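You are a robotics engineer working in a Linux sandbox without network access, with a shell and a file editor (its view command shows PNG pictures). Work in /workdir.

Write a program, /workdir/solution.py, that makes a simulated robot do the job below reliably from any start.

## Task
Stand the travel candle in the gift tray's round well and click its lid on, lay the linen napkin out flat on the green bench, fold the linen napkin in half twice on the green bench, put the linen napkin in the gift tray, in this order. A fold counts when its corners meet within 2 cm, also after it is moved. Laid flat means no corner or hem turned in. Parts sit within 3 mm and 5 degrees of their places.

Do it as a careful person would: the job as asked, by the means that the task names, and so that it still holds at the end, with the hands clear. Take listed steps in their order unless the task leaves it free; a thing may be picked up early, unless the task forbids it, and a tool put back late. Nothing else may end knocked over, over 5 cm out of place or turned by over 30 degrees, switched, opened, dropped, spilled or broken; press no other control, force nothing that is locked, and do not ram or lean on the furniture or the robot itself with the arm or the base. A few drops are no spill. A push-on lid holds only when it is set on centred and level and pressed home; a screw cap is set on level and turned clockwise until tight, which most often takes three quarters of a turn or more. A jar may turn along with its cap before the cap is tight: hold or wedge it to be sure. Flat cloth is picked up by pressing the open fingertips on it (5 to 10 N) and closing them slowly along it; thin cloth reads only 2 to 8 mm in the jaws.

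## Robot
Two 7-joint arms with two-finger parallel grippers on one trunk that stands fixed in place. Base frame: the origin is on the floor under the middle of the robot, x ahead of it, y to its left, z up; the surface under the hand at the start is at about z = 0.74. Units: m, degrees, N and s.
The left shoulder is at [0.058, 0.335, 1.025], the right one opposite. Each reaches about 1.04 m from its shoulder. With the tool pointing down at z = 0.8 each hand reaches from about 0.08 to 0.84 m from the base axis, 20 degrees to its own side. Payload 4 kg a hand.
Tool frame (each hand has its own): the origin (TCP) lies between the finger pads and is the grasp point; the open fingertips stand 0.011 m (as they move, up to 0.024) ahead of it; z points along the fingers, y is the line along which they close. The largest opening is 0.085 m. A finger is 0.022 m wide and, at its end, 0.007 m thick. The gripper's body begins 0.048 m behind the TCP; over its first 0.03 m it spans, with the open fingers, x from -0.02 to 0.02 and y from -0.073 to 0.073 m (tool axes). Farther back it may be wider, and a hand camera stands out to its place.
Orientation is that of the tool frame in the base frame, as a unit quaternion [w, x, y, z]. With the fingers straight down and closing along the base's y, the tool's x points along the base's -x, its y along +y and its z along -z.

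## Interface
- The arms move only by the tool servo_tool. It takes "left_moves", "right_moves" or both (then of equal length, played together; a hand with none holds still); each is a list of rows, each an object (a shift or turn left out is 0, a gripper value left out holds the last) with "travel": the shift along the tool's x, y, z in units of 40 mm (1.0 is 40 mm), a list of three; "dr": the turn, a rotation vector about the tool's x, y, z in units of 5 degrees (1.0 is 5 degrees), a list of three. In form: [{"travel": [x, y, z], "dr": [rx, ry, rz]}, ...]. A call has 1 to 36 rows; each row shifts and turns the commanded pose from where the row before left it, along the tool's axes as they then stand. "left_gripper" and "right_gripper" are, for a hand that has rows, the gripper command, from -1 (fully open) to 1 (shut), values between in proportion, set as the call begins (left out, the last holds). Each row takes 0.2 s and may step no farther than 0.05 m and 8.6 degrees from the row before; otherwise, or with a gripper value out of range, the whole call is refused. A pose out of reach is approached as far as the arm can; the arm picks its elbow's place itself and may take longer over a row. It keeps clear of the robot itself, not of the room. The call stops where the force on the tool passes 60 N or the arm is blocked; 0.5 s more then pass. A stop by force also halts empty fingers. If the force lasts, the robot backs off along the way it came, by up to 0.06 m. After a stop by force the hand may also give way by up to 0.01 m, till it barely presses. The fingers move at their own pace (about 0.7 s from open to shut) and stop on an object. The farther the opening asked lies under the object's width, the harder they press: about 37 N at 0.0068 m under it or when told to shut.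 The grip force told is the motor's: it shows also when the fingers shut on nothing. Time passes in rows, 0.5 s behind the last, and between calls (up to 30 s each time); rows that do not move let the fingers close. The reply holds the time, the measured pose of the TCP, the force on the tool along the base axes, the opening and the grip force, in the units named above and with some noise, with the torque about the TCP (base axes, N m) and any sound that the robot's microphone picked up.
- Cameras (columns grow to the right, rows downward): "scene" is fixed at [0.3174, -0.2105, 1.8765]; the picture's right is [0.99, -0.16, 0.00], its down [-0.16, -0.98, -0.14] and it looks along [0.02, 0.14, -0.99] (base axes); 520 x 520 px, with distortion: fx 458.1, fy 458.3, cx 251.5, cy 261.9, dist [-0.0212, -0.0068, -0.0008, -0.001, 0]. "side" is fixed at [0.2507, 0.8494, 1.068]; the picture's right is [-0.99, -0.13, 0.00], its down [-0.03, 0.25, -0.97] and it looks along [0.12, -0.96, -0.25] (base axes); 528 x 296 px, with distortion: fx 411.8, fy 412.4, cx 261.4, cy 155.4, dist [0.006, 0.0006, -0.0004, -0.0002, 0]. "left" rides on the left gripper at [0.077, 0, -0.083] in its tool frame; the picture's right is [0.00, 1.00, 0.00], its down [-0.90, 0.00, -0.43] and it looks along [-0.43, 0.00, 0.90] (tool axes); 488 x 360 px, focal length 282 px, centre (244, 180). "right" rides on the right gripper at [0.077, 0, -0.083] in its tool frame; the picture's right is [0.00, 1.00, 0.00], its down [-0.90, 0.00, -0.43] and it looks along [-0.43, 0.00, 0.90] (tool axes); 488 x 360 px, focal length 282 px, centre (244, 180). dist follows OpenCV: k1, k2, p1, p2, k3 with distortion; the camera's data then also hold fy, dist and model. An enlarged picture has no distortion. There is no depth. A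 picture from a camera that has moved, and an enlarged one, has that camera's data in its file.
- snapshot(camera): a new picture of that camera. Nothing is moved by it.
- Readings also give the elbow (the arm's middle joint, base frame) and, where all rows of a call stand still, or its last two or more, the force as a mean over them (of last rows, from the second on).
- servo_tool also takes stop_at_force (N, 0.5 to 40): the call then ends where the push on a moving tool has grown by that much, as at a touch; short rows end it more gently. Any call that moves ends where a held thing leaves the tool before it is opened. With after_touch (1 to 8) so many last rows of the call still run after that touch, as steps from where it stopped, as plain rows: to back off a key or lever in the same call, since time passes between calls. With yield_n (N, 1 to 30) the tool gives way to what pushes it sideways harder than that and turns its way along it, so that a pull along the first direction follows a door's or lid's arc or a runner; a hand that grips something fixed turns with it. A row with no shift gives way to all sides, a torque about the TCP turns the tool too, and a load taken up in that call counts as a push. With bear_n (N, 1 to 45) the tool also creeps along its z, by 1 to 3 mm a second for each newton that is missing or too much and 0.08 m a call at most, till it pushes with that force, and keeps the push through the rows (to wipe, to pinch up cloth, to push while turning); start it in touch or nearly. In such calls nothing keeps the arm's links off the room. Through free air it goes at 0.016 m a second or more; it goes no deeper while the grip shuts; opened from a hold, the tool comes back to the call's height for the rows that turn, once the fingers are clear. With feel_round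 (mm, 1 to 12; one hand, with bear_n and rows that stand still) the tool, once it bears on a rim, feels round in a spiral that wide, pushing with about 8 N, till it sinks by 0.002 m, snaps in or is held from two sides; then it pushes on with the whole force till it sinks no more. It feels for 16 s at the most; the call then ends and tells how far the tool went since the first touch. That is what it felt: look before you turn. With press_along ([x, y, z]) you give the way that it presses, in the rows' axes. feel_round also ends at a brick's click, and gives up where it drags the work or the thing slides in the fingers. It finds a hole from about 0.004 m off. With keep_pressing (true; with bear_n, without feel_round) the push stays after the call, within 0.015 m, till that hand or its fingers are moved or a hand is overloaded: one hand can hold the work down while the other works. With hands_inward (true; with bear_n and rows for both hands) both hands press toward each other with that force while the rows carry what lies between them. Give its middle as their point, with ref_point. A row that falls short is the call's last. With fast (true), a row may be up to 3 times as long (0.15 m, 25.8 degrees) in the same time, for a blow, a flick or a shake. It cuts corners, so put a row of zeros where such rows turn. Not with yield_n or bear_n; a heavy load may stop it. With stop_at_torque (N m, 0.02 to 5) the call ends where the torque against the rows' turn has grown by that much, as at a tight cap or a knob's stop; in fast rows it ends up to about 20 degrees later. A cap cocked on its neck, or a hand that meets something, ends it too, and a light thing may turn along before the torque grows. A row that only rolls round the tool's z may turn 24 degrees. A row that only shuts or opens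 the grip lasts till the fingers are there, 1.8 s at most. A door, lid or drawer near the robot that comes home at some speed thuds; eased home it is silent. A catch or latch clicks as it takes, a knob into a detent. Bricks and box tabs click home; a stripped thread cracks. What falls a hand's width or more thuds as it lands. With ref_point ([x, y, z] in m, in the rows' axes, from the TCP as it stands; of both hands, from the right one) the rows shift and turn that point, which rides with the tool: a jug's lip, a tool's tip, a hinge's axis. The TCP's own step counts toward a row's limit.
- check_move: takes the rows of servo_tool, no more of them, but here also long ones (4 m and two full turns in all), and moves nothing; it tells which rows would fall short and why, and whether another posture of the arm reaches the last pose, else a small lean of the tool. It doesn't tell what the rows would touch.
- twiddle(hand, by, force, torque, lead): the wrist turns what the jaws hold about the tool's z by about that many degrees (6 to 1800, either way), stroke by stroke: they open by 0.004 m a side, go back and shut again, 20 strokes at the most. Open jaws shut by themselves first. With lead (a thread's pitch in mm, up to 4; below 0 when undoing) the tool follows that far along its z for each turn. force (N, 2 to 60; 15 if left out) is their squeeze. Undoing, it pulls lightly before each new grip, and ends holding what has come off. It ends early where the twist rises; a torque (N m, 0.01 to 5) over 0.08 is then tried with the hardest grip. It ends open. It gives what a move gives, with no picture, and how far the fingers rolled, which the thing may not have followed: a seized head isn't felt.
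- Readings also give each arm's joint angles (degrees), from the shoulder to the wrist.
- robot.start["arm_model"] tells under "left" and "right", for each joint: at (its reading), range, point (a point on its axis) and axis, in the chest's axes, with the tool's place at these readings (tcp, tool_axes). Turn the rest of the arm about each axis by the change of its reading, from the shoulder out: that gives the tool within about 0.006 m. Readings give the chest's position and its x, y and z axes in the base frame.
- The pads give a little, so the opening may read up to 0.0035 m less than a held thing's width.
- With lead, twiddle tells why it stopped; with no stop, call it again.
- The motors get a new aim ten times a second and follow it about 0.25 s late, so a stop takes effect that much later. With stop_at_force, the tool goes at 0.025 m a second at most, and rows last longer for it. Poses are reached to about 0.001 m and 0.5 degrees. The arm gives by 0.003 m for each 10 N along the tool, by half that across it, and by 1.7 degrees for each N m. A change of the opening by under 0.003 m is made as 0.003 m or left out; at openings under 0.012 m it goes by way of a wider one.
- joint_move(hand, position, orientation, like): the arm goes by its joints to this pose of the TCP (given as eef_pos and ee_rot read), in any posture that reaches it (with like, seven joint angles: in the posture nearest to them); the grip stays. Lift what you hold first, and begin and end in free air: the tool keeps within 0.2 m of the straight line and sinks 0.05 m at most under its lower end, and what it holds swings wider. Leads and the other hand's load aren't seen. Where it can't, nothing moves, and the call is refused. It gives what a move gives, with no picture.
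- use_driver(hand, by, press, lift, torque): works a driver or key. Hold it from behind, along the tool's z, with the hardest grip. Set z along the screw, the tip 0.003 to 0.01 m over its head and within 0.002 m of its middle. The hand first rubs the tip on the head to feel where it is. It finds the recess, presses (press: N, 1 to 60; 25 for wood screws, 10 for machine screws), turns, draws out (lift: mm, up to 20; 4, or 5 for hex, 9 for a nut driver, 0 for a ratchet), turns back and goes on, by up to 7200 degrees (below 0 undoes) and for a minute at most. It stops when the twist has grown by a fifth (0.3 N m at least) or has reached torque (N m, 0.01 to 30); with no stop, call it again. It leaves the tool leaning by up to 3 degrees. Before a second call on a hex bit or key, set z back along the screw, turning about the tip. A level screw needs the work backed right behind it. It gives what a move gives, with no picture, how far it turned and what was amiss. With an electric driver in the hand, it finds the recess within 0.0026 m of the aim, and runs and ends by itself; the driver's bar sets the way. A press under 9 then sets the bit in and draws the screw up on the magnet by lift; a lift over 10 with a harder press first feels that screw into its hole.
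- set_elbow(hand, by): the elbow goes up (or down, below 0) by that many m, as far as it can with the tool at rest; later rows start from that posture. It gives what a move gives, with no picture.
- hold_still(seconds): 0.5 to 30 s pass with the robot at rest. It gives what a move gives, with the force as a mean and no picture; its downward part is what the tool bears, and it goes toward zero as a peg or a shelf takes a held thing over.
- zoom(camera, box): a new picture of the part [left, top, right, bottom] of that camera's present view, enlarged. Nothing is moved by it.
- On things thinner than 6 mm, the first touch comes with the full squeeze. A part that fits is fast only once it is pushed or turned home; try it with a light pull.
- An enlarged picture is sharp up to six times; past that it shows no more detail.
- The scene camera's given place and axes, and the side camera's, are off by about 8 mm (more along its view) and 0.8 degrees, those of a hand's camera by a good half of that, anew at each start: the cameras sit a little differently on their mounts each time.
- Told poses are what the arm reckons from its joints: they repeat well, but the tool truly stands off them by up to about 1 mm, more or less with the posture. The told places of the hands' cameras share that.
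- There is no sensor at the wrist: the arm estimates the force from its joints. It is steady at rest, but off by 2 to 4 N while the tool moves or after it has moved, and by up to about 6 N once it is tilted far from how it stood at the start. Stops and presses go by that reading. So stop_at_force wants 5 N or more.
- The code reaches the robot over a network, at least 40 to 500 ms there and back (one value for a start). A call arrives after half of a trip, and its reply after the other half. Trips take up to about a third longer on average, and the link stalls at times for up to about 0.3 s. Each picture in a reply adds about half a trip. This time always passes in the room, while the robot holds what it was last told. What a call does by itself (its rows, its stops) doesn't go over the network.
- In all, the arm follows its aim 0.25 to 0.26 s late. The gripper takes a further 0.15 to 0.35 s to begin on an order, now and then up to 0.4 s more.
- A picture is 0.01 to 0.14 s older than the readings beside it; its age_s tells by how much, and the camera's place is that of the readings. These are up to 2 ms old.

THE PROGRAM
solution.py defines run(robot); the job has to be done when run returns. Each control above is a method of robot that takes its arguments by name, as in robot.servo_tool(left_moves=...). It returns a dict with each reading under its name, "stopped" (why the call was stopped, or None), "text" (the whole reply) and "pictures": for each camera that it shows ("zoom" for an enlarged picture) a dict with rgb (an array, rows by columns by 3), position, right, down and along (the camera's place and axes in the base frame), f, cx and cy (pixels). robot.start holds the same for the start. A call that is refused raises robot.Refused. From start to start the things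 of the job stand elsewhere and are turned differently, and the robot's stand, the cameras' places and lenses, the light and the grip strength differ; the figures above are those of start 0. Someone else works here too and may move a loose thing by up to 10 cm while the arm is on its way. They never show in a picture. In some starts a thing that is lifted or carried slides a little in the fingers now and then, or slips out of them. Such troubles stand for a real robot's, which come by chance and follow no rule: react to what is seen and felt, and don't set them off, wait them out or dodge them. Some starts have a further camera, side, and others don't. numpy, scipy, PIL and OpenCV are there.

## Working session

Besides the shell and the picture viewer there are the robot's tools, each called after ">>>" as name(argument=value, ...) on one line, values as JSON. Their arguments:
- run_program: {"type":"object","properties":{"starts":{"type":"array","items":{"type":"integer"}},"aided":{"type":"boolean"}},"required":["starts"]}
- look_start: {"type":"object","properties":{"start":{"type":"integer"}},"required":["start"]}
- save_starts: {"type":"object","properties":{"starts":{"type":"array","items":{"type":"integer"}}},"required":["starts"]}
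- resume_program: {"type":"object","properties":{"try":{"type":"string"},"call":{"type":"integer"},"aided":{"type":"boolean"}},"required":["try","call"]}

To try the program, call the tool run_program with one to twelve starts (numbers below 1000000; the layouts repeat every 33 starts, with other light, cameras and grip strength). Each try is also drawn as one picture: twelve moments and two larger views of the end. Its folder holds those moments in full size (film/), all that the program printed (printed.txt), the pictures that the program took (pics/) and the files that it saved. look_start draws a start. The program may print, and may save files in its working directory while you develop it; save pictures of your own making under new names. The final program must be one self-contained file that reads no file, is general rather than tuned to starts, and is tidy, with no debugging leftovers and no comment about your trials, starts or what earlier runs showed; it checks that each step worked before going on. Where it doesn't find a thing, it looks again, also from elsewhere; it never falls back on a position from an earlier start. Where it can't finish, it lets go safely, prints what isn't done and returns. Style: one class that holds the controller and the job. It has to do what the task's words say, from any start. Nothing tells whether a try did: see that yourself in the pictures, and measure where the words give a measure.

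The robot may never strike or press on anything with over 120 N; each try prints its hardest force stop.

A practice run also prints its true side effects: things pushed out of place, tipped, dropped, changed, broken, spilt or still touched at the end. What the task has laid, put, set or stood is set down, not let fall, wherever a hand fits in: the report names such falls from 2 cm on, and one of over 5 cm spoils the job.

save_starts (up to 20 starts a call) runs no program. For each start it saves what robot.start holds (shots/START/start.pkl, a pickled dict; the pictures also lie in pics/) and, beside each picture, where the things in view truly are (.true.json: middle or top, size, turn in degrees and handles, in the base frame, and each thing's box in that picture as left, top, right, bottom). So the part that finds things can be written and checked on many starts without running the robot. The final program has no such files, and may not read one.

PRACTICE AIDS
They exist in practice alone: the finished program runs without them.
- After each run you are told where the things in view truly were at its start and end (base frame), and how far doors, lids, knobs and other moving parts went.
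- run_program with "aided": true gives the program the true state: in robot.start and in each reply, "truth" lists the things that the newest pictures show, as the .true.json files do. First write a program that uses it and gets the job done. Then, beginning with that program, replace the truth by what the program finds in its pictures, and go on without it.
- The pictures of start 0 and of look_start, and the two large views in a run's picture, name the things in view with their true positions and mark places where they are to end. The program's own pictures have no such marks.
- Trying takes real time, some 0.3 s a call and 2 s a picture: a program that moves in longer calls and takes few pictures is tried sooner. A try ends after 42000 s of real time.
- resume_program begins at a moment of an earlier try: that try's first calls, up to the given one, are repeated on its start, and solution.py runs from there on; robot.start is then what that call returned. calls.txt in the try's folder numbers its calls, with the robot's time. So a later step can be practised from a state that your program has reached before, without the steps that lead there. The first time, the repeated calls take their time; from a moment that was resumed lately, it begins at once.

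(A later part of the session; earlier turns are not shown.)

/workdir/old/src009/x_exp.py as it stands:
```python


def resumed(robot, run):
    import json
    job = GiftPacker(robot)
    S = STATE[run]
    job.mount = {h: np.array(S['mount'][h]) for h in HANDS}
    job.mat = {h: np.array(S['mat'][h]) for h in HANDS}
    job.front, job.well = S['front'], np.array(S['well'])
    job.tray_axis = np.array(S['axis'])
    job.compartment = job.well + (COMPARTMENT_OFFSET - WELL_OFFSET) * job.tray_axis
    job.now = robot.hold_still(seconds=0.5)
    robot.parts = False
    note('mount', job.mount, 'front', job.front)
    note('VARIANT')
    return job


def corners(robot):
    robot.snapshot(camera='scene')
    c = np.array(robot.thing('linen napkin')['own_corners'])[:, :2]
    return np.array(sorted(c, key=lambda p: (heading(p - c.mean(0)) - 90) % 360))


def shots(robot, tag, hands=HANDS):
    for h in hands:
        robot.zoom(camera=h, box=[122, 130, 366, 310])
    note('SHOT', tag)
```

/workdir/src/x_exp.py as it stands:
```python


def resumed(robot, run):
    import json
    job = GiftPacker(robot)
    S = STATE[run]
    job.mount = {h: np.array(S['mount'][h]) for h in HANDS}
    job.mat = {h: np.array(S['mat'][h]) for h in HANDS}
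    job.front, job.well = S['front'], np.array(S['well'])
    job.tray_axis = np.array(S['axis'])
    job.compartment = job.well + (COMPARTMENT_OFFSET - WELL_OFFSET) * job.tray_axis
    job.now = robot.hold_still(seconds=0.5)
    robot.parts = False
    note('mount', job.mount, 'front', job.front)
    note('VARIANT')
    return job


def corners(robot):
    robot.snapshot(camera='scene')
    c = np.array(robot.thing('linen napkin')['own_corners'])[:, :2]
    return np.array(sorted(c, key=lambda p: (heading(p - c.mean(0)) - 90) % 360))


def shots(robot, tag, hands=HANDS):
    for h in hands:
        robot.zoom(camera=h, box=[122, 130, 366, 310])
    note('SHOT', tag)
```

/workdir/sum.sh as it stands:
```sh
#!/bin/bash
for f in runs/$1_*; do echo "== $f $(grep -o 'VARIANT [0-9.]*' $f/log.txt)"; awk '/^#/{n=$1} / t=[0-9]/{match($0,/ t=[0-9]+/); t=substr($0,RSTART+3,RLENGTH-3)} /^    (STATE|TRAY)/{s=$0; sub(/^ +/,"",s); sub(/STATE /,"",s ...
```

```bash
cd /workdir; cat > an31.py <<'E'
import re,glob,ast,sys,numpy as np
for f in sorted(glob.glob(f'runs/{sys.argv[1]}*/log.txt')):
    c=None;P={};st=0;t=0
    def show(tag,extra=''):
        d=c[order]; mid=d.mean(0); g=max(np.linalg.norm(a-b) for a in d for b in d)*1e3
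        if tag=='hanging': print(f[14:17],n,tag.ljust(8),'len',*('%4.0f'%v for v in (P['r'][2]-.024-d[:,2])*1e3),' y',*('%4.0f'%v for v in (d[:,1]-P['r'][1])*1e3),' x',*('%4.0f'%v for v in (d[:,0]-P['r'][0])*1e3)); return
        print(f[14:17],n,tag.ljust(8),'gap %3.0f'%g,'x',*('%4.0f'%v for v in (d[:,0]-mid[0])*1e3),' y',*('%4.0f'%v for v in (d[:,1]-mid[1])*1e3),' z',*('%2.0f'%v for v in d[:,2]*1e3-741),extra)
    for l in open(f):
        m=re.search(r'nap (\[\[.*\]\]) open ([\d.]+)',l)
        if m: c=np.array(ast.literal_eval(m[1]))
        if l.startswith('#'):
            n=int(l.split()[0][1:]); m=re.search(r' t=(\d+)',l); t=m[1] if m else t
            for h,p in re.findall(r'\| ([lr]) (\[.*?\])',l): P[h]=np.array(ast.literal_eval(p))
        if l.startswith('    FLAT'):
            near, far = np.argsort(c[:, 0])[:2], np.argsort(c[:, 0])[2:]
            near, far = near[np.argsort(-c[near, 1])], far[np.argsort(-c[far, 1])]
            order=[near[0], far[0], far[1], near[1]]; st=0
        if l.startswith('    STATE'): last=l.strip()
        if l.startswith('    FOLD2'): print('\n'+f[14:17],n,'t',t,last); st=1
        if st and l.startswith('    W lifted'): print('   ',l.strip())
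        if l.startswith('    MARK') and (len(sys.argv)<3 or l.split()[1] in sys.argv[2:]): show(l.split()[1]); st=1
        if st and l.startswith(('    STATE','    TRAY')): show(l.split()[0],' '.join(l.split()[1:7])); st=0
E
./sum.sh 025; python an31.py 025
```

```text
== runs/025_start958 VARIANT 0.458

  FLAT@720 W1.9/1.9 #349{[173,340] h8 0.5 top13 [14,4]} F2 #379{[177,296] h75 0.32 top42 [67,83]} 
  FLAT@1512 W1.9/1.9 #667{[174,339] h12 0.5 top11 [0,4]} F2 #695{[169,279] h60 0.35 top30 [59,29,131]} end 2021
== runs/025_start960 VARIANT 0.308

  FLAT@438 W1.9/1.9 #192{[172,341] h8 0.5 top10 [13,9]} F2 #222{[207,207] h52 0.3 top36 [23,113,84,117,97,48]} 
  FLAT@1505 W1.9/1.9 #568{[173,339] h8 0.51 top12 [5,2]} F2 W3.2/3.2 #603{[187,213] h40 0.29 top22 [22,76,70,58,52,9]} unfold end 1760
== runs/025_start962 VARIANT 0.358

  FLAT@352 W2.0/2.0 #191{[173,340] h11 0.5 top12 [6,5]} F2 W2.0/3.6 #223{[191,198] h50 0.29 top29 [5,82,48,78,44,36]} unfold 
  FLAT@692 W2.0/2.0 #343{[174,339] h10 0.51 top9 [8,3]} F2 W2.8/3.6 #376{[174,179] h14 0.27 top21 [6,23,9,17,9,22]} #427{TRAY [170,175] h10 0.26 top24 [5,15,11,11,13,18] True 0.0 902.9} unfold 
  FLAT@1658 W2.0/2.0 #759{[174,342] h9 0.51 top12 [7,10]} F2 W2.4/3.2 #794{[171,173] h13 0.25 top21 [27,24,20,6,7,7]} #847{TRAY [170,171] h8 0.26 top21 [12,6,5,6,9,5] True 0.0 1881.6} end 1881
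== runs/025_start964 VARIANT 0.408

  FLAT@1302 W1.9/1.9 #559{[175,341] h7 0.51 top11 [5,7]} F2 #589{[183,220] h49 0.29 top41 [138,79,42,145]} 
  FLAT@1830 W1.9/1.9 #779{[173,337] h10 0.5 top16 [15,1]} F2 W2.5/3.1 #812{[174,187] h23 0.27 top24 [19,41,29,34,20,15]} unfold end 2199
== runs/025_start965 VARIANT 0.258

  FLAT@532 W1.9/1.9 #240{[171,335] h7 0.51 top9 [1,2]} F2 W3.2/3.2 #273{[172,172] h12 0.26 top17 [12,16,17,6,7,5]} #326{TRAY [169,171] h14 0.25 top20 [8,6,8,4,4,5] True 0.0 774.6} unfold 
  FLAT@1033 W1.9/1.9 #448{[171,337] h7 0.51 top6 [5,5]} F2 W3.5/3.2 #483{[166,173] h8 0.26 top17 [12,18,19,6,8,2]} #536{TRAY [169,173] h28 0.26 top22 [6,8,8,3,4,2] False 0.0 1283.8} unfold 
  FLAT@1695 W1.9/1.9 #711{[171,337] h7 0.52 top8 [4,6]} F2 W3.2/3.2 #744{[170,172] h12 0.26 top17 [11,12,9,2,8,9]} #795{TRAY [169,170] h5 0.27 top19 [7,7,8,1,4,3] True 0.0 1927.0} end 1927
== runs/025_start967 VARIANT 0.358

  FLAT@529 W2.0/2.0 #253{[173,342] h9 0.51 top8 [5,7]} F2 W2.8/3.1 #284{[173,174] h11 0.26 top19 [2,9,20,6,18,16]} #337{TRAY [171,171] h11 0.27 top19 [3,9,5,6,4,8] True 0.0 770.1} unfold 
  FLAT@1060 W2.0/2.0 #481{[173,343] h8 0.51 top22 [26,8]} F2 W2.8/3.6 #516{[172,178] h13 0.26 top16 [11,6,8,16,17,4]} #567{TRAY [171,175] h9 0.26 top20 [5,8,9,12,12,3] True 0.0 1301.6} unfold end 1959
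== runs/025_start969 VARIANT 0.208

  FLAT@485 W2.0/2.0 #234{[173,339] h10 0.5 top15 [10,4]} F2 W2.8/3.2 #267{[171,177] h12 0.26 top20 [12,22,11,25,8,17]} #318{TRAY [169,171] h35 0.26 top25 [12,18,6,18,9,13] False 0.0 718.0} unfold 
  FLAT@963 W2.0/2.0 #434{[174,339] h13 0.5 top29 [12,12]} F2 W3.2/3.2 #467{[179,182] h34 0.26 top26 [8,37,66,42,70,35]} unfold 
  FLAT@1485 W2.0/2.0 #662{[172,342] h9 0.5 top12 [5,9]} F2 W2.8/3.2 #697{[169,173] h12 0.25 top19 [7,31,15,32,16,21]} #748{TRAY [169,171] h48 0.26 top21 [7,15,13,11,14,11] False 0.0 1719.9} unfold end 1866
== runs/025_start970 VARIANT 0.258

  FLAT@376 W1.9/1.9 #178{[175,342] h10 0.51 top8 [9,3]} F2 #209{[109,199] h45 0.15 top43 [16,25,65,9,69,76]} end 2074
== runs/025_start973 VARIANT 0.406

  FLAT@409 W1.9/1.9 #218{[173,337] h9 0.5 top10 [3,2]} F2 #246{[194,198] h45 0.27 top41 [3,108,18,109,21,90]} 
  FLAT@1638 W1.9/1.9 #722{[173,339] h8 0.51 top11 [3,5]} F2 W3.3/3.0 #755{[171,174] h14 0.25 top22 [16,13,9,26,24,5]} #806{TRAY [171,179] h13 0.26 top28 [14,16,13,23,22,5] True 0.0 1860.5} end 1860
== runs/025_start983 VARIANT 0.306

  FLAT@415 W2.0/2.0 #192{[172,346] h9 0.5 top6 [8,7]} F2 W2.3/2.9 #225{[166,177] h21 0.25 top17 [32,4,9,35,30,9]} unfold 
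  FLAT@1706 W2.0/2.0 #703{[172,342] h5 0.53 top8 [4,7]} F2 W2.3/2.9 #734{[164,176] h10 0.25 top22 [26,58,42,43,30,16]} #787{TRAY [168,174] h13 0.25 top24 [28,56,50,33,31,9] True 0.0 1970.1} end 1970
== runs/025_start985 VARIANT 0.458

  FLAT@560 W2.3/2.1 #269{[175,339] h12 0.5 top10 [5,3]} F2 W2.1/2.7 #302{[170,183] h18 0.26 top28 [43,39,14,9,29,27]} #350{TRAY [168,186] h23 0.26 top36 [23,17,7,7,27,22] True 0.0 766.4} unfold 
  FLAT@1309 W2.1/2.1 #600{[173,337] h9 0.5 top8 [2,5]} F2 W3.6/3.2 #633{[170,173] h7 0.26 top17 [4,9,30,7,34,35]} #684{TRAY [170,186] h22 0.26 top29 [4,43,22,44,26,42] False 0.01 1537.3} unfold end 1838
== runs/025_start988 VARIANT 0.208

  FLAT@808 W2.1/2.1 #336{[173,341] h8 0.51 top7 [5,2]} F2 W3.2/2.9 #369{[169,174] h15 0.25 top26 [26,23,16,27,24,36]} #420{TRAY [169,173] h8 0.26 top19 [5,3,9,5,4,9] True 0.0 1078.3} unfold 
  FLAT@1372 W2.1/2.1 #548{[173,342] h8 0.52 top9 [9,7]} F2 W2.5/2.9 #581{[172,173] h13 0.26 top18 [12,12,9,14,10,4]} #632{TRAY [170,190] h26 0.26 top30 [10,25,12,15,7,17] False 0.0085 1635.5} unfold end 1961

958 349 t 759 STATE [173, 340] h8 a0.056 0.5 top13 [14, 4]
958 379 STATE    gap 258 x   15  -68  -34   88  y -122   73  131  -83  z  0  4  0  0 [177, 296] h75 a0.035 0.32 top42

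958 667 t 1549 STATE [174, 339] h12 a0.056 0.5 top11 [0, 4]
958 695 STATE    gap 213 x   18  -39  -22   42  y  -72  108   53  -88  z  0  0  0  5 [169, 279] h60 a0.038 0.35 top30

960 192 t 485 STATE [172, 341] h8 a0.056 0.5 top10 [13, 9]
960 222 STATE    gap 117 x   22  -41  -20   39  y  -62   37   43  -17  z  0  0  6 -1 [207, 207] h52 a0.032 0.3 top36

960 568 t 1548 STATE [173, 339] h8 a0.056 0.51 top12 [5, 2]
    W lifted 3.2 3.2
960 589 lifted   gap 212 x   17   23  -18  -20  y   92  108  -99 -100  z  3  0  0  1 
960 592 hanging  len  111  142  114  113  y   -7   -2  -18  -27  x  -29  -16  -23   -3
960 594 z35      gap  77 x   -8  -29   16   21  y   21   30  -23  -29  z  3  0  6  0 
960 596 z16      gap  75 x   -8  -28   16   20  y   21   30  -24  -28  z  3  0  6  0 
960 603 STATE    gap  76 x   -7  -27   14   18  y   23   32  -25  -30  z  3  0  7  0 [187, 213] h40 a0.031 0.29 top22

962 191 t 380 STATE [173, 340] h11 a0.055 0.5 top12 [6, 5]
    W lifted 2.0 3.6
962 207 lifted   gap 229 x    9   17  -10  -15  y  102  117 -109 -110  z  0  0  0  1 
962 210 hanging  len  116  158  110  109  y  -12    3  -22  -27  x  -15  -14   35   38
962 212 z35      gap  83 x   -9  -36   21   25  y    9   32  -18  -24  z  0 -9  0  0 
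962 214 z16      gap  81 x   -8  -38   23   23  y    9   32  -18  -23  z  0  0  1  0 
962 216 z8       gap  81 x   -9  -37   23   22  y    9   33  -18  -23  z  0  0  1  0 
962 223 STATE    gap  82 x   -5  -36   20   20  y   14   34  -22  -27  z  0  0  1  0 [191, 198] h50 a0.031 0.29 top29

962 343 t 723 STATE [174, 339] h10 a0.056 0.51 top9 [8, 3]
    W lifted 2.8 3.6
962 362 lifted   gap 237 x    6    7   -5   -8  y  113  119 -118 -115  z  6  0  0  0 
962 365 hanging  len  119  140  141  129  y   13  -19  -24  -28  x  -63  -31   -4    4
962 367 z35      gap  24 x   -3   -8   -2   14  y    5    2    1   -8  z  9  1  1  0 
962 369 z16      gap  23 x   -2   -8   -2   13  y    6    2    0   -8  z  9  0  0  1 
962 376 STATE    gap  23 x   -3   -8   -2   13  y    6    2    0   -8  z  8  1  1  1 [174, 179] h14 a0.029 0.27 top21
962 388 scooped  gap  25 x   -5   -8   -2   15  y    6    2   -0   -7  z  8  0  0  0 
962 390 raised   gap  25 x   -5   -9   -2   15  y    6    1    0   -7  z  7  1  1  0 
962 392 drawn    gap  23 x   -2   -7   -3   13  y    7    3   -1   -8  z  7  2  2  1 
962 401 STATE    gap  23 x   -2   -7   -3   13  y    7    3   -1   -8  z  7  2  2  1 [173, 178] h15 a0.029 0.26 top20
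962 417 scooped  gap  22 x    0   -8   -4   11  y    7    3   -2   -9  z  9  2  2  1 
962 420 drawn    gap  16 x    8    1   -3   -6  y   -1    5    2   -7  z 13  8  8  7 
962 427 TRAY     gap  18 x    8    1   -3   -7  y   -1    6    3   -8  z 14  8  8  7 [170, 175] h10 a0.028 0.26 top24

962 759 t 1690 STATE [174, 342] h9 a0.056 0.51 top12 [7, 10]
    W lifted 2.4 3.2
962 778 lifted   gap 200 x    1    3    0   -5  y   94  102  -97  -98  z  0  0  0  3 
962 781 hanging  len  110  117  123  104  y   -5  -30  -22  -48  x  -23  -19   -1    9
962 783 z35      gap  29 x   -2   -8   -8   17  y    5   -2    6   -8  z  2  0  0  0 
962 785 z16      gap  28 x   -1   -7   -7   15  y    4   -0    7  -10  z  2  0  0  0 
962 787 z8       gap  27 x   -0   -7   -7   15  y    4    0    6  -10  z  2  0  0  0 
962 794 STATE    gap  27 x   -1   -7   -7   15  y    3    0    6   -9  z  2  0  0  0 [171, 173] h13 a0.028 0.25 top21
962 808 scooped  gap  27 x   -1   -7   -7   16  y    2    0    6   -8  z  2  0  0  0 
962 810 raised   gap  26 x   -1   -7   -7   15  y    2    0    6   -8  z  2  0  0  0 
962 812 drawn    gap  25 x   -1   -6   -7   14  y    2    0    6   -8  z  2  0  0  0 
962 821 STATE    gap  25 x   -0   -6   -7   14  y    2    0    6   -8  z  2  0  0  0 [171, 175] h12 a0.028 0.26 top18
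962 837 scooped  gap  25 x   -1   -6   -7   14  y    2    0    6   -8  z  2  0  0  0 
962 840 drawn    gap  13 x    0   -1    5   -5  y   -4    3    5   -4  z  8  5  5  5 
962 847 TRAY     gap  12 x    0   -1    5   -5  y   -3    2    4   -3  z  7  5  5  5 [170, 171] h8 a0.028 0.26 top21

964 559 t 1339 STATE [175, 341] h7 a0.056 0.51 top11 [5, 7]
964 589 STATE    gap 174 x    8  -61  -21   73  y  -84   69   58  -42  z  3  7  0 18 [183, 220] h49 a0.031 0.29 top41

964 779 t 1861 STATE [173, 337] h10 a0.055 0.5 top16 [15, 1]
    W lifted 2.5 3.1
964 798 lifted   gap 213 x  -14   -8   11   11  y  104  105 -107 -103  z  5  0  0  1 
964 801 hanging  len   94  118  137  127  y  -32  -20  -17  -20  x  -33    2    2   14
964 803 z35      gap  39 x   10    8  -16   -3  y  -12  -10   16    8  z 10  0  1  1 
964 805 z16      gap  42 x   12    5  -15   -2  y  -12  -12   16    7  z 17  0  2  3 
964 812 STATE    gap  41 x   12    5  -14   -2  y  -12  -12   16    7  z 18  0  2  2 [174, 187] h23 a0.029 0.27 top24
964 824 scooped  gap  39 x   10    4  -14   -2  y  -11  -12   16    8  z 17  0  3  3 
964 826 raised   gap  39 x    9    5  -13   -2  y  -13  -11   18    8  z 10  0  2  2 
964 828 drawn    gap  41 x   11    5  -14   -2  y  -13  -12   17    7  z 16  0  3  3 
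964 837 STATE    gap  41 x   11    4  -14   -3  y  -12  -12   17    7  z 18  0  3  3 [177, 188] h23 a0.029 0.27 top26

965 240 t 564 STATE [171, 335] h7 a0.055 0.51 top9 [1, 2]
    W lifted 3.2 3.2
965 259 lifted   gap 206 x   -4   -4    5    3  y  100  104 -102 -102  z  1  0  0  0 
965 262 hanging  len  109  114  119  108  y  -27  -45  -40  -49  x  -19  -34  -18  -18
965 264 z35      gap  17 x    1   -5   -6   10  y    1   -1    4   -5  z  2  1  0  0 
965 266 z16      gap  17 x    1   -5   -5   10  y    1   -1    4   -5  z  2  1  0  0 
965 273 STATE    gap  17 x    0   -5   -5   10  y    1   -1    4   -5  z  4  2  0  0 [172, 172] h12 a0.028 0.26 top17
965 287 scooped  gap  17 x    0   -5   -5   10  y    1   -1    4   -5  z  4  3  0  0 
965 289 raised   gap  18 x    1   -6   -6   11  y    1   -1    4   -5  z  3  1  0  0 
965 291 drawn    gap  17 x    1   -5   -5   10  y    1    0    4   -5  z  2  1  0  0 
965 300 STATE    gap  17 x    1   -5   -5   10  y    1   -1    4   -5  z  3  1  0  0 [170, 172] h10 a0.028 0.26 top17
965 316 scooped  gap  17 x    0   -5   -5   10  y    1    0    4   -5  z  3  2  0  0 
965 319 drawn    gap   8 x    2   -2    2   -3  y   -1    2    3   -4  z  9  8  5  5 
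965 326 TRAY     gap   8 x    2   -2    2   -3  y    0    1    2   -4  z  9  8  5  5 [169, 171] h14 a0.027 0.25 top20

965 448 t 1073 STATE [171, 337] h7 a0.055 0.51 top6 [5, 5]
    W lifted 3.5 3.2
965 467 lifted   gap 206 x    2    4   -4   -2  y   98  103 -103  -99  z  0  0  0  1 
965 470 hanging  len  100  113  118  106  y  -39  -43  -38  -41  x  -43  -45  -32  -25
965 472 z35      gap  18 x    1   -6   -7   11  y   -1   -1    2    0  z  2  0  0  0 
965 474 z16      gap  18 x    1   -6   -7   12  y   -2   -1    2    1  z  2  0  0  0 
965 476 z8       gap  19 x    1   -6   -7   12  y   -2   -1    2    1  z  1  0  0  0 
965 483 STATE    gap  19 x    0   -6   -7   12  y   -1   -1    1    1  z  2  0  0  0 [166, 173] h8 a0.028 0.26 top17
965 495 scooped  gap  19 x   -1   -5   -6   13  y   -1   -2    2    1  z  2  0  0  0 
965 497 raised   gap  18 x   -1   -5   -6   12  y   -0   -1    1    1  z  2  0  0  0 
965 499 drawn    gap  19 x   -1   -6   -7   13  y    0   -1    1    0  z  2  0  0  0 
965 508 STATE    gap  18 x   -1   -5   -6   12  y    0   -1    1    0  z  2  0  0  0 [167, 172] h9 a0.028 0.26 top17
965 526 scooped  gap  19 x   -2   -5   -6   13  y   -0   -1    2   -0  z  2  0  0  0 
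965 529 drawn    gap   9 x    0   -2    0    1  y    1    2    4   -6  z  8  7  6  5 
965 536 TRAY     gap   8 x    0   -2    0    1  y    0    2    3   -5  z  8  7  6  5 [169, 173] h28 a0.027 0.26 top22

965 711 t 1728 STATE [171, 337] h7 a0.056 0.52 top8 [4, 6]
    W lifted 3.2 3.2
965 730 lifted   gap 214 x   -3   -2    4    2  y  104  108 -104 -106  z  3  0  0  1 
965 733 hanging  len  120  126  122  120  y  -31  -44  -43  -44  x  -16  -10   -9    1
965 735 z35      gap  12 x    5   -6   -4    5  y    0    1    2   -3  z  9  4  3  0 
965 737 z16      gap  13 x    3   -5   -3    6  y   -1    2    3   -4  z  8  4  3  0 
965 744 STATE    gap  12 x    3   -5   -3    6  y    1    1    2   -3  z  8  4  3  0 [170, 172] h12 a0.028 0.26 top17
965 756 scooped  gap  13 x    1   -5   -3    7  y    1    1    2   -4  z  8  4  3  0 
965 758 raised   gap  13 x    1   -5   -3    7  y    1    1    2   -4  z  8  4  3  0 
965 760 drawn    gap  12 x    1   -4   -3    6  y    1    2    2   -4  z  8  4  3  0 
965 769 STATE    gap  13 x    1   -4   -3    7  y    1    2    2   -4  z  8  4  3  0 [169, 172] h10 a0.028 0.27 top15
965 785 scooped  gap  13 x    1   -5   -3    6  y    1    1    2   -4  z  8  4  3  0 
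965 788 drawn    gap   8 x    1    0    2   -3  y    0    1    1   -3  z 11  9  8  5 
965 795 TRAY     gap   8 x    1    0    1   -3  y   -0    2    2   -3  z 11  9  8  5 [169, 170] h5 a0.028 0.27 top19

967 253 t 568 STATE [173, 342] h9 a0.057 0.51 top8 [5, 7]
    W lifted 2.8 3.1
967 270 lifted   gap 202 x   -1   -1    1    1  y  100  100 -102  -99  z  7  0  0  1 
967 273 hanging  len   99  115  116  102  y  -16  -35  -43  -32  x  -58  -12   10   41
967 275 z35      gap  19 x   -2   -5   -7   12  y    2    2   -0   -3  z  7  2  1  0 
967 277 z16      gap  18 x   -1   -4   -6   12  y    2    1    0   -4  z  9  2  1  0 
967 284 STATE    gap  20 x   -1   -5   -7   12  y    2    1    0   -4  z  8  3  2  0 [173, 174] h11 a0.028 0.26 top19
967 296 scooped  gap  19 x   -1   -4   -6   12  y    2    1    0   -4  z  9  3  2  0 
967 298 raised   gap  20 x   -2   -5   -7   13  y    2    2    1   -4  z  8  2  2  0 
967 300 drawn    gap  19 x   -1   -4   -6   12  y    2    2    0   -5  z  9  3  2  0 
967 309 STATE    gap  19 x   -1   -4   -6   12  y    2    2    1   -4  z  8  3  2  0 [173, 173] h11 a0.028 0.25 top16
967 327 scooped  gap  19 x   -1   -4   -6   12  y    2    1    0   -4  z  8  3  2  0 
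967 330 drawn    gap   8 x    2    1   -0   -1  y   -3    1    3   -1  z 12  8  7  5 
967 337 TRAY     gap   9 x    2    1   -0   -1  y   -3    1    4   -1  z 12  8  7  5 [171, 171] h11 a0.027 0.27 top19

967 481 t 1099 STATE [173, 343] h8 a0.057 0.51 top22 [26, 8]
    W lifted 2.8 3.6
967 500 lifted   gap 205 x   -5    0   -1    5  y  100   97 -105  -92  z  1  0  0 22 
967 503 hanging  len  113  122  122  107  y  -51  -44  -52  -42  x  -16  -11   -3   19
967 505 z35      gap  18 x   -5   -4   -2   10  y    1    6   -3   -5  z  2  0  1  0 
967 507 z16      gap  17 x   -5   -4   -2   10  y    2    6   -2   -5  z  2  0  1  0 
967 509 z8       gap  16 x   -4   -4   -2    9  y    1    6   -2   -4  z  3  0  0  0 
967 516 STATE    gap  17 x   -5   -4   -2   10  y    3    6   -2   -5  z  3  0  1  0 [172, 178] h13 a0.029 0.26 top16
967 528 scooped  gap  18 x   -4   -4   -2   10  y    2    6   -3   -6  z  2  0  0  0 
967 530 raised   gap  18 x   -5   -4   -2   10  y    2    6   -3   -6  z  2  0  0  0 
967 532 drawn    gap  18 x   -4   -3   -2   10  y    3    7   -3   -7  z  2  0  0  0 
967 541 STATE    gap  18 x   -4   -3   -2    9  y    3    7   -3   -7  z  2  0  0  0 [170, 178] h12 a0.029 0.26 top17
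967 557 scooped  gap  18 x   -4   -3   -2    9  y    3    7   -3   -6  z  3  0  0  0 
967 560 drawn    gap  13 x    3    6   -3   -6  y    3    1    1   -4  z  8  6  5  5 
967 567 TRAY     gap  12 x    3    5   -4   -6  y    3    1    1   -4  z  8  6  5  5 [171, 175] h9 a0.028 0.26 top20

969 234 t 526 STATE [173, 339] h10 a0.056 0.5 top15 [10, 4]
    W lifted 2.8 3.2
969 251 lifted   gap 204 x    3    5   -3   -5  y   97  103  -98 -101  z  5  0  0  0 
969 254 hanging  len   94  108  107  102  y  -43  -40  -37  -36  x  -25   -4   -5   21
969 256 z35      gap  32 x   -7  -11   -0   19  y    7   -0    4  -10  z  9  0  5  0 
969 258 z16      gap  25 x   -5  -10    3   11  y    6    2    3  -11  z  9  0  5  0 
969 260 z8       gap  25 x   -4   -9    2   11  y    7    1    3  -10  z 10  0  6  0 
969 267 STATE    gap  25 x   -5   -8    1   12  y    7    1    3  -10  z 10  0  6  0 [171, 177] h12 a0.028 0.26 top20
969 279 scooped  gap  25 x   -5   -9    1   12  y    6    1    3   -9  z 10  0  6  0 
969 281 raised   gap  25 x   -5   -9    1   13  y    6    1    2   -9  z  9  0  6  0 
969 283 drawn    gap  25 x   -5   -9    2   12  y    6    1    3  -10  z 10  1  7  0 
969 292 STATE    gap  25 x   -4   -8    1   12  y    6    1    3  -10  z 10  0  7  0 [171, 179] h13 a0.028 0.27 top19
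969 308 scooped  gap  25 x   -4   -8    1   12  y    6    1    2  -10  z 10  0  7  0 
969 311 drawn    gap  18 x    4    2    1   -8  y    1    7    1   -8  z 15  5  7  5 
969 318 TRAY     gap  18 x    4    2    1   -8  y    1    7    1   -8  z 15  5  7  5 [169, 171] h35 a0.026 0.26 top25

969 434 t 994 STATE [174, 339] h13 a0.054 0.5 top29 [12, 12]
    W lifted 3.2 3.2
969 453 lifted   gap 202 x    0    7   -9    2  y   91  103  -94  -99  z  7  4  2  2 
969 456 hanging  len   87  113  102  100  y  -30  -19  -31  -22  x  -58  -49  -30   20
969 458 z35      gap  70 x   -4  -27   11   20  y    4   34  -20  -17  z 17  7  0  0 
969 460 z16      gap  70 x   -5  -26   11   19  y    5   34  -21  -19  z 18  5  0  0 
969 467 STATE    gap  70 x   -7  -26   13   21  y    6   33  -20  -19  z 18  5  0  0 [179, 182] h34 a0.029 0.26 top26

969 662 t 1525 STATE [172, 342] h9 a0.056 0.5 top12 [5, 9]
    W lifted 2.8 3.2
969 681 lifted   gap 207 x    3    1   -1   -3  y  100  104 -103 -102  z  1  0  0  5 
969 684 hanging  len  101  118  121  113  y  -22  -16  -23  -30  x  -39  -44  -39  -20
969 686 z35      gap  30 x   -2   -1   -2    6  y    3  -10  -12   17  z  4 11  4  0 
969 688 z16      gap  31 x   -4   -3   -3    9  y    4  -10  -11   18  z  2  8  2  2 
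969 690 z8       gap  31 x   -4   -2   -2    7  y    3  -11  -11   18  z  2  7  1  2 
969 697 STATE    gap  32 x   -6   -2   -2    9  y    3  -10  -12   18  z  2  9  2  0 [169, 173] h12 a0.027 0.25 top19
969 709 scooped  gap  32 x   -6   -3   -2   10  y    3  -10  -12   18  z  2  9  2  0 
969 711 raised   gap  33 x   -6   -3   -2   10  y    3  -10  -11   19  z  2  9  2  0 
969 713 drawn    gap  32 x   -5   -3   -2    9  y    3  -10  -12   18  z  2  9  2  1 
969 722 STATE    gap  32 x   -5   -2   -2   10  y    3  -10  -11   18  z  2 10  2  1 [169, 171] h9 a0.027 0.25 top19
969 738 scooped  gap  32 x   -5   -2   -2    9  y    3  -10  -12   18  z  2 10  2  0 
969 741 drawn    gap  15 x    8   -3   -6    1  y    2   -1    1   -1  z 13 19 13  5 
969 748 TRAY     gap  15 x    8   -3   -6    1  y    1   -1    1   -2  z 13 19 13  5 [169, 171] h48 a0.025 0.26 top21

970 178 t 414 STATE [175, 342] h10 a0.056 0.51 top8 [9, 3]
970 209 STATE    gap  76 x  -20  -16  -14   51  y  -14   -6   10   12  z  2  0  0  0 [109, 199] h45 a0.015 0.15 top43

973 218 t 437 STATE [173, 337] h9 a0.056 0.5 top10 [3, 2]
973 246 STATE    gap 109 x  -27  -27  -13   68  y   18   15    3  -36  z  0  0  0  3 [194, 198] h45 a0.029 0.27 top41

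973 722 t 1671 STATE [173, 339] h8 a0.056 0.51 top11 [3, 5]
    W lifted 3.3 3.0
973 739 lifted   gap 206 x    1    2    1   -3  y  100  103 -103 -101  z  0  0  0  0 
973 742 hanging  len  119  125  118  111  y   10  -21  -37  -34  x  -21    8   20   34
973 744 z35      gap  28 x  -10   -5    4   11  y   14   -3   -7   -5  z  0  1  0  0 
973 746 z16      gap  26 x   -8   -4    4    8  y   14   -3   -7   -6  z  1  1  0  0 
973 748 z8       gap  25 x   -8   -3    4    7  y   14   -2   -7   -6  z  2  2  2  0 
973 755 STATE    gap  26 x   -9   -3    4    9  y   14   -2   -7   -6  z  1  1  1  0 [171, 174] h14 a0.027 0.25 top22
973 767 scooped  gap  27 x  -10   -5    4    9  y   13   -1   -6   -6  z  1  2  1  0 
973 769 raised   gap  26 x  -10   -4    4    9  y   12   -1   -5   -5  z  1  1  1  0 
973 771 drawn    gap  26 x   -9   -5    4    9  y   13   -1   -6   -6  z  2  2  1  0 
973 780 STATE    gap  28 x   -9   -4    4   10  y   13   -1   -7   -7  z  1  1  1  0 [171, 175] h12 a0.028 0.26 top17
973 796 scooped  gap  26 x   -7   -5    3    9  y   13    0   -6   -7  z  3  3  1  0 
973 799 drawn    gap  24 x   15    2   -8   -8  y   -0    7   -1   -5  z 11 11  8  5 
973 806 TRAY     gap  23 x   14    2   -8   -8  y   -0    7   -1   -5  z 11 10  8  5 [171, 179] h13 a0.028 0.26 top28

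983 192 t 452 STATE [172, 346] h9 a0.056 0.5 top6 [8, 7]
    W lifted 2.3 2.9
983 209 lifted   gap 204 x  -11   -8   10    9  y   99  101 -102  -99  z  0  0  0  1 
983 212 hanging  len   99  121  118  115  y  -29  -20  -33   -1  x  -55   -9   17   32
983 214 z35      gap  33 x   -3   -6    1    9  y   -6   -3  -12   20  z  1  1  0  0 
983 216 z16      gap  33 x   -4   -6    0    9  y   -5   -2  -12   20  z  0  0  0  0 
983 218 z8       gap  33 x   -3   -6    1    9  y   -5   -2  -12   20  z  0  0  0  0 
983 225 STATE    gap  35 x    1   -7   -1    7  y   -8   -4  -11   23  z  1  1  0  0 [166, 177] h21 a0.027 0.25 top17
983 237 scooped  gap  37 x    3   -7   -2    5  y   -9   -4  -11   25  z  1  1  0  0 
983 239 raised   gap  39 x   11   -8   -4    3  y  -12   -5  -10   26  z  1  1  0  0 
983 241 drawn    gap  45 x   18  -12   -8    2  y  -16   -2   -8   26  z  0  0  0  0 
983 250 STATE    gap  43 x   16  -11   -7    3  y  -15   -2   -8   26  z  0  0  0  0 [174, 182] h33 a0.027 0.25 top37

983 703 t 1750 STATE [172, 342] h5 a0.057 0.53 top8 [4, 7]
    W lifted 2.3 2.9
983 720 lifted   gap 203 x   13   13  -10  -17  y   94  102 -100  -97  z  1  0  0  0 
983 723 hanging  len  103  114  122  103  y    5  -17   -9  -32  x  -45  -48  -22  -19
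983 725 z35      gap  54 x    1   -7   -9   14  y  -13  -26   16   23  z  2  0 10  6 
983 727 z16      gap  57 x    0   -7   -9   15  y  -14  -27   16   25  z  2  0  9  8 
983 734 STATE    gap  58 x   -1  -10   -7   17  y  -13  -26   16   24  z  1  0  8  7 [164, 176] h10 a0.027 0.25 top22
983 748 scooped  gap  61 x   -2  -10   -6   17  y  -15  -26   14   28  z  1  0  0  6 
983 750 raised   gap  63 x   -1   -9   -7   17  y  -15  -27   13   30  z  0  0  0  6 
983 752 drawn    gap  58 x    0   -9   -7   15  y  -13  -25   12   27  z  1  0  0  6 
983 761 STATE    gap  58 x    2   -8   -8   14  y  -13  -26   12   27  z  1  0  0  6 [166, 171] h9 a0.027 0.25 top20
983 777 scooped  gap  58 x    2   -8   -9   14  y  -13  -26   11   27  z  1  0  0  6 
983 780 drawn    gap  55 x  -17  -23    9   30  y   -4    4    9   -9  z  7  5  6 10 
983 787 TRAY     gap  56 x  -19  -23   10   30  y   -3    5    8  -11  z  7  5  5 12 [168, 174] h13 a0.027 0.25 top24

985 269 t 597 STATE [175, 339] h12 a0.056 0.5 top10 [5, 3]
    W lifted 2.1 2.7
985 286 lifted   gap 225 x    2    4    2   -8  y   94  114 -111  -98  z  1  0  1  1 
985 289 hanging  len   99  132  133  105  y  -18  -28  -31  -44  x  -27  -19   -4   13
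985 291 z35      gap  37 x   13  -14  -16   16  y    1    2    8  -10  z  2  0 -1  0 
985 293 z16      gap  38 x   13  -13  -16   17  y    0    2    8  -10  z  2  0  0  0 
985 295 z8       gap  45 x   11  -16  -18   23  y    0    1    8  -10  z  1  0  0  0 
985 302 STATE    gap  43 x   11  -16  -17   22  y    0    0    9   -9  z  1  0  0  0 [170, 183] h18 a0.029 0.26 top28
985 314 scooped  gap  42 x   10  -15  -17   22  y   -1    0    8   -8  z  1  0  0  0 
985 315 drawn    gap  42 x   10  -15  -17   22  y   -1    0    8   -8  z  1  0  0  0 
985 324 STATE    gap  42 x   11  -15  -17   22  y   -1    0    8   -8  z  1  0  0  0 [172, 186] h20 a0.029 0.27 top27
985 340 scooped  gap  42 x   10  -15  -18   21  y   -1    0    8   -8  z  1  0  0  0 
985 343 drawn    gap  28 x   -2    1    7   -6  y  -14    8   12   -7  z  7  5  5  5 
985 350 TRAY     gap  27 x   -2    1    7   -6  y  -13    9   12   -7  z  7  5  5  5 [168, 186] h23 a0.028 0.26 top36

985 600 t 1345 STATE [173, 337] h9 a0.056 0.5 top8 [2, 5]
    W lifted 3.6 3.2
985 619 lifted   gap 203 x   -6   -2    5    2  y  101  101 -102 -101  z  1  0  0  0 
985 622 hanging  len  106  113  112  106  y  -34  -45  -44  -12  x  -42  -13    4   13
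985 624 z35      gap  35 x   -7   -8   -5   21  y   -6   -5   -3   14  z  7  1  0  1 
985 626 z16      gap  35 x   -8   -8   -5   21  y   -7   -5   -2   13  z  7  0  0  1 
985 633 STATE    gap  35 x   -8   -8   -5   21  y   -7   -5   -2   13  z  7  0  0  1 [170, 173] h7 a0.028 0.26 top17
985 645 scooped  gap  35 x   -8   -8   -5   21  y   -7   -4   -1   12  z  7  0  0  1 
985 647 raised   gap  34 x   -7   -8   -5   21  y   -6   -5   -2   13  z  7  0  0  1 
985 649 drawn    gap  35 x   -7   -8   -5   21  y   -7   -5   -2   12  z  8  1  0  1 
985 658 STATE    gap  34 x   -6   -8   -5   20  y   -7   -5   -2   12  z  8  1  0  1 [171, 171] h8 a0.028 0.26 top17
985 674 scooped  gap  34 x   -7   -8   -5   21  y   -7   -5   -2   12  z  7  1  0  1 
985 677 drawn    gap  44 x  -17   -1    2   15  y  -24   15   12   -5  z 26 13 12  6 
985 684 TRAY     gap  44 x  -16   -0    2   15  y  -24   15   12   -5  z 27 13 12  6 [170, 186] h22 a0.029 0.26 top29

988 336 t 847 STATE [173, 341] h8 a0.056 0.51 top7 [5, 2]
    W lifted 3.2 2.9
988 355 lifted   gap 203 x   -2    1    1    0  y  100  102 -102 -100  z  0  0  0  0 
988 358 hanging  len  111  115  113  115  y  -15  -14  -32  -23  x  -43  -37  -24   -2
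988 360 z35      gap  40 x  -10  -14   13   11  y   -3   12  -17    8  z  0  0  0  0 
988 362 z16      gap  36 x   -9  -13   11   11  y   -4   11  -16   10  z  0  0  1  0 
988 369 STATE    gap  36 x   -9  -12   11   12  y   -5   11  -17   10  z  0  0  1 -1 [169, 174] h15 a0.027 0.25 top26
988 381 scooped  gap  36 x   -9  -13    9   12  y   -5   12  -17   11  z  0  0  1 -1 
988 383 raised   gap  36 x   -9  -12   10   12  y   -6   11  -18   11  z  0  0  0 -1 
988 385 drawn    gap  35 x   -9  -11   10   11  y   -5   11  -17   11  z  0  0  2  0 
988 394 STATE    gap  36 x   -9  -12   11   10  y   -5   10  -18   11  z  0  0  1  0 [169, 175] h14 a0.027 0.25 top23
988 410 scooped  gap  34 x   -7  -12   10    9  y   -7    9  -17   13  z  0  0  0  0 
988 413 drawn    gap   9 x   -2    5   -3    1  y   -1    3   -2    0  z  8  5  5  5 
988 420 TRAY     gap   9 x   -2    5   -3    1  y   -1    3   -2    1  z  8  5  5  5 [169, 173] h8 a0.028 0.26 top19

988 548 t 1417 STATE [173, 342] h8 a0.057 0.52 top9 [9, 7]
    W lifted 2.5 2.9
988 565 lifted   gap 195 x  -21  -16   20   16  y   96   91  -95  -93  z  1  0  2  4 
988 568 hanging  len   98  101  114  111  y  -41  -30  -20  -14  x  -32  -30  -12    9
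988 570 z35      gap  19 x   -7   -3   -4   12  y   -4    0    6   -2  z  0  0  0  0 
988 572 z16      gap  20 x   -8   -3   -1   11  y   -4   -1   10   -6  z  1  2  0  0 
988 574 z8       gap  18 x   -8   -1   -1   10  y   -5   -1    8   -1  z  0  0  0  0 
988 581 STATE    gap  14 x   -5   -2   -2    8  y   -5   -2    7    1  z  1  0  0  0 [172, 173] h13 a0.028 0.26 top18
988 593 scooped  gap  15 x   -5   -2   -1    9  y   -5   -3    7    1  z  0  0  0  0 
988 595 raised   gap  15 x   -5   -2   -1    9  y   -5   -3    7    1  z  1  0  0  0 
988 597 drawn    gap  14 x   -5   -3   -1    8  y   -4   -2    7   -0  z  1  0  0  0 
988 606 STATE    gap  13 x   -4   -2   -1    8  y   -4   -3    7    0  z  1  0  0  0 [169, 173] h11 a0.028 0.26 top18
988 622 scooped  gap  15 x    3   -5   -4    6  y   -6   -2    8    1  z  0  0  0  0 
988 625 drawn    gap  24 x   -9   -2    9    2  y  -10    5    6   -0  z  5  8  5  5 
988 632 TRAY     gap  25 x   -9   -2    9    2  y  -11    5    7   -1  z  5  8  5  5 [170, 190] h26 a0.029 0.26 top30
```

```bash
cd /workdir; ls -lt old | head -40; ls runs | sed 's/_.*//' | uniq -c | tr '\n' ' '; for f in src/x_cloth*.py src/x_e1.py src/x_exp.py; do echo "== $f: $(grep -o 'def [a-z_0-9]*' $f | cut -c5- | tr '\n' ' ')"; done; for f in old/*.py; do echo "== $f: $(grep -o 'def [a-z_0-9]*' $f | cut -c5- | grep -i 'fold\|scoop\|layer\|ridge\|trial\|hem\|grip\|edge' | tr '\n' ' ')"; done
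```

```text
total 548
-rw-r--r-- 1 agent agent  3364 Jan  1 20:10 x_log_024.py
-rw-r--r-- 1 agent agent  7689 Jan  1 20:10 a_head_024.py
-rw-r--r-- 1 agent agent 26406 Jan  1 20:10 e_job_024.py
-rw-r--r-- 1 agent agent 26406 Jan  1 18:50 e_job_023.py
-rw-r--r-- 1 agent agent 27887 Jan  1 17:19 e_job_022.py
drwxr-xr-x 2 agent agent  4096 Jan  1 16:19 src009
-rw-r--r-- 1 agent agent 25954 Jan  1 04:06 e_job_021.py
-rw-r--r-- 1 agent agent 16525 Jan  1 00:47 d_job_020.py
-rw-r--r-- 1 agent agent  7090 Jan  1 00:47 a_head_020.py
-rw-r--r-- 1 agent agent  8126 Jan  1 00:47 c_cloth_020.py
-rw-r--r-- 1 agent agent 26543 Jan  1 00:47 e_job_020.py
-rw-r--r-- 1 agent agent  7890 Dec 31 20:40 c_cloth_019.py
-rw-r--r-- 1 agent agent 25431 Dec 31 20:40 e_job_019.py
-rw-r--r-- 1 agent agent 24890 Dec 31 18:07 e_job_018.py
-rw-r--r-- 1 agent agent 24681 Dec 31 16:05 e_job_017.py
-rw-r--r-- 1 agent agent 70485 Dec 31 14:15 solution_pre015.py
-rw-r--r-- 1 agent agent 16683 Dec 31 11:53 d_job_014.py
-rw-r--r-- 1 agent agent 25580 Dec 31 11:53 e_job_014.py
-rw-r--r-- 1 agent agent  7170 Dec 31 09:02 c_cloth_013.py
-rw-r--r-- 1 agent agent 22791 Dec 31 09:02 e_job_013.py
-rw-r--r-- 1 agent agent  6194 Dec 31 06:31 c_cloth_012.py
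-rw-r--r-- 1 agent agent 17396 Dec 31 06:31 e_job_012.py
-rw-r--r-- 1 agent agent 12632 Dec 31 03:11 e_job_011.py
-rw-r--r-- 1 agent agent   996 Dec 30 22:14 t9.py
-rw-r--r-- 1 agent agent   536 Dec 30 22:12 t8.py
-rw-r--r-- 1 agent agent  1639 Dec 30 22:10 t7.py
-rw-r--r-- 1 agent agent  3348 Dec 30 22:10 find.py
-rw-r--r-- 1 agent agent  2635 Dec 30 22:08 t6.py
-rw-r--r-- 1 agent agent  1632 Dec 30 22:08 round.py
-rw-r--r-- 1 agent agent  2038 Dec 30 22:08 t5.py
-rw-r--r-- 1 agent agent   849 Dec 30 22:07 t4.py
-rw-r--r-- 1 agent agent  5846 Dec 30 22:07 see.py
-rw-r--r-- 1 agent agent   653 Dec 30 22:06 t3.py
-rw-r--r-- 1 agent agent  1004 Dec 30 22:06 t2.py
-rw-r--r-- 1 agent agent  4220 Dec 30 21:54 e2.py
-rw-r--r-- 1 agent agent  3476 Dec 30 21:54 core0.py
-rw-r--r-- 1 agent agent  1307 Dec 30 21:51 t1.py
-rw-r--r-- 1 agent agent  2849 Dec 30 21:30 base0.py
      1 003       8 004      12 005      12 006      12 007      12 008      12 009       1 010      12 011      12 012      12 013      12 014       1 015       1 016      12 017      12 018      12 019      12 020      12 021      12 022      12 023      12 024      12 025 == src/x_cloth1.py: run truth overhead both_look pair path 
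== src/x_cloth10.py: run 
== src/x_cloth11.py: corners layout stretch fold_again run 
== src/x_cloth2.py: run truth corner_spot kite merit pinch_pair 
== src/x_cloth3.py: run truth strain pinch_pair 
== src/x_cloth4.py: truth gaps run state 
== src/x_cloth5.py: gaps run state 
== src/x_cloth6.py: run 
== src/x_cloth7.py: run 
== src/x_cloth8.py: run 
== src/x_cloth9.py: corners side_look close_on trial rehang run 
== src/x_e1.py: run to 
== src/x_exp.py: resumed corners shots 
== old/a_head_020.py: 
== old/a_head_024.py: 
== old/base0.py: 
== old/c_cloth_012.py: 
== old/c_cloth_013.py: is_folded 
== old/c_cloth_019.py: is_folded 
== old/c_cloth_020.py: is_folded 
== old/core0.py: 
== old/d_job_014.py: 
== old/d_job_020.py: 
== old/e2.py: 
== old/e_job_011.py: choose_grips fold 
== old/e_job_012.py: choose_grips fold_once fold_again scoop unscoop 
== old/e_job_013.py: choose_grips fold_once fold_way fold_again scoop unscoop 
== old/e_job_014.py: choose_grips fold_by_middle scoop unscoop fold_over fold_once fold_again unfold 
== old/e_job_017.py: choose_grips lay_over_edge fold_once fold_again scoop unscoop unfold 
== old/e_job_018.py: choose_grips over_edge lay_over_edge fold_once fold_again scoop unscoop unfold 
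== old/e_job_019.py: choose_grips over_edge fold fold_once fold_again scoop unscoop unfold 
== old/e_job_020.py: choose_grips over_edge fold fold_once fold_again scoop unscoop unfold 
== old/e_job_021.py: choose_grips over_edge fold fold_once fold_again scoop unscoop unfold 
== old/e_job_022.py: choose_grips over_edge fold fold_once take_layers fold_again scoop unscoop unfold 
== old/e_job_023.py: choose_grips over_edge fold fold_once fold_again scoop unscoop unfold 
== old/e_job_024.py: choose_grips over_edge fold fold_once fold_again scoop unscoop unfold 
== old/find.py: 
== old/round.py: 
== old/see.py: 
== old/solution_pre015.py: is_folded choose_grips lay_over_edge fold_once fold_again scoop unscoop unfold 
== old/t1.py: 
== old/t2.py: 
== old/t3.py: 
== old/t4.py: 
== old/t5.py: 
== old/t6.py: 
== old/t7.py: 
== old/t8.py: 
== old/t9.py: 
== old/x_log_024.py: fold choose_grips fold_again scoop unscoop unfold 
```

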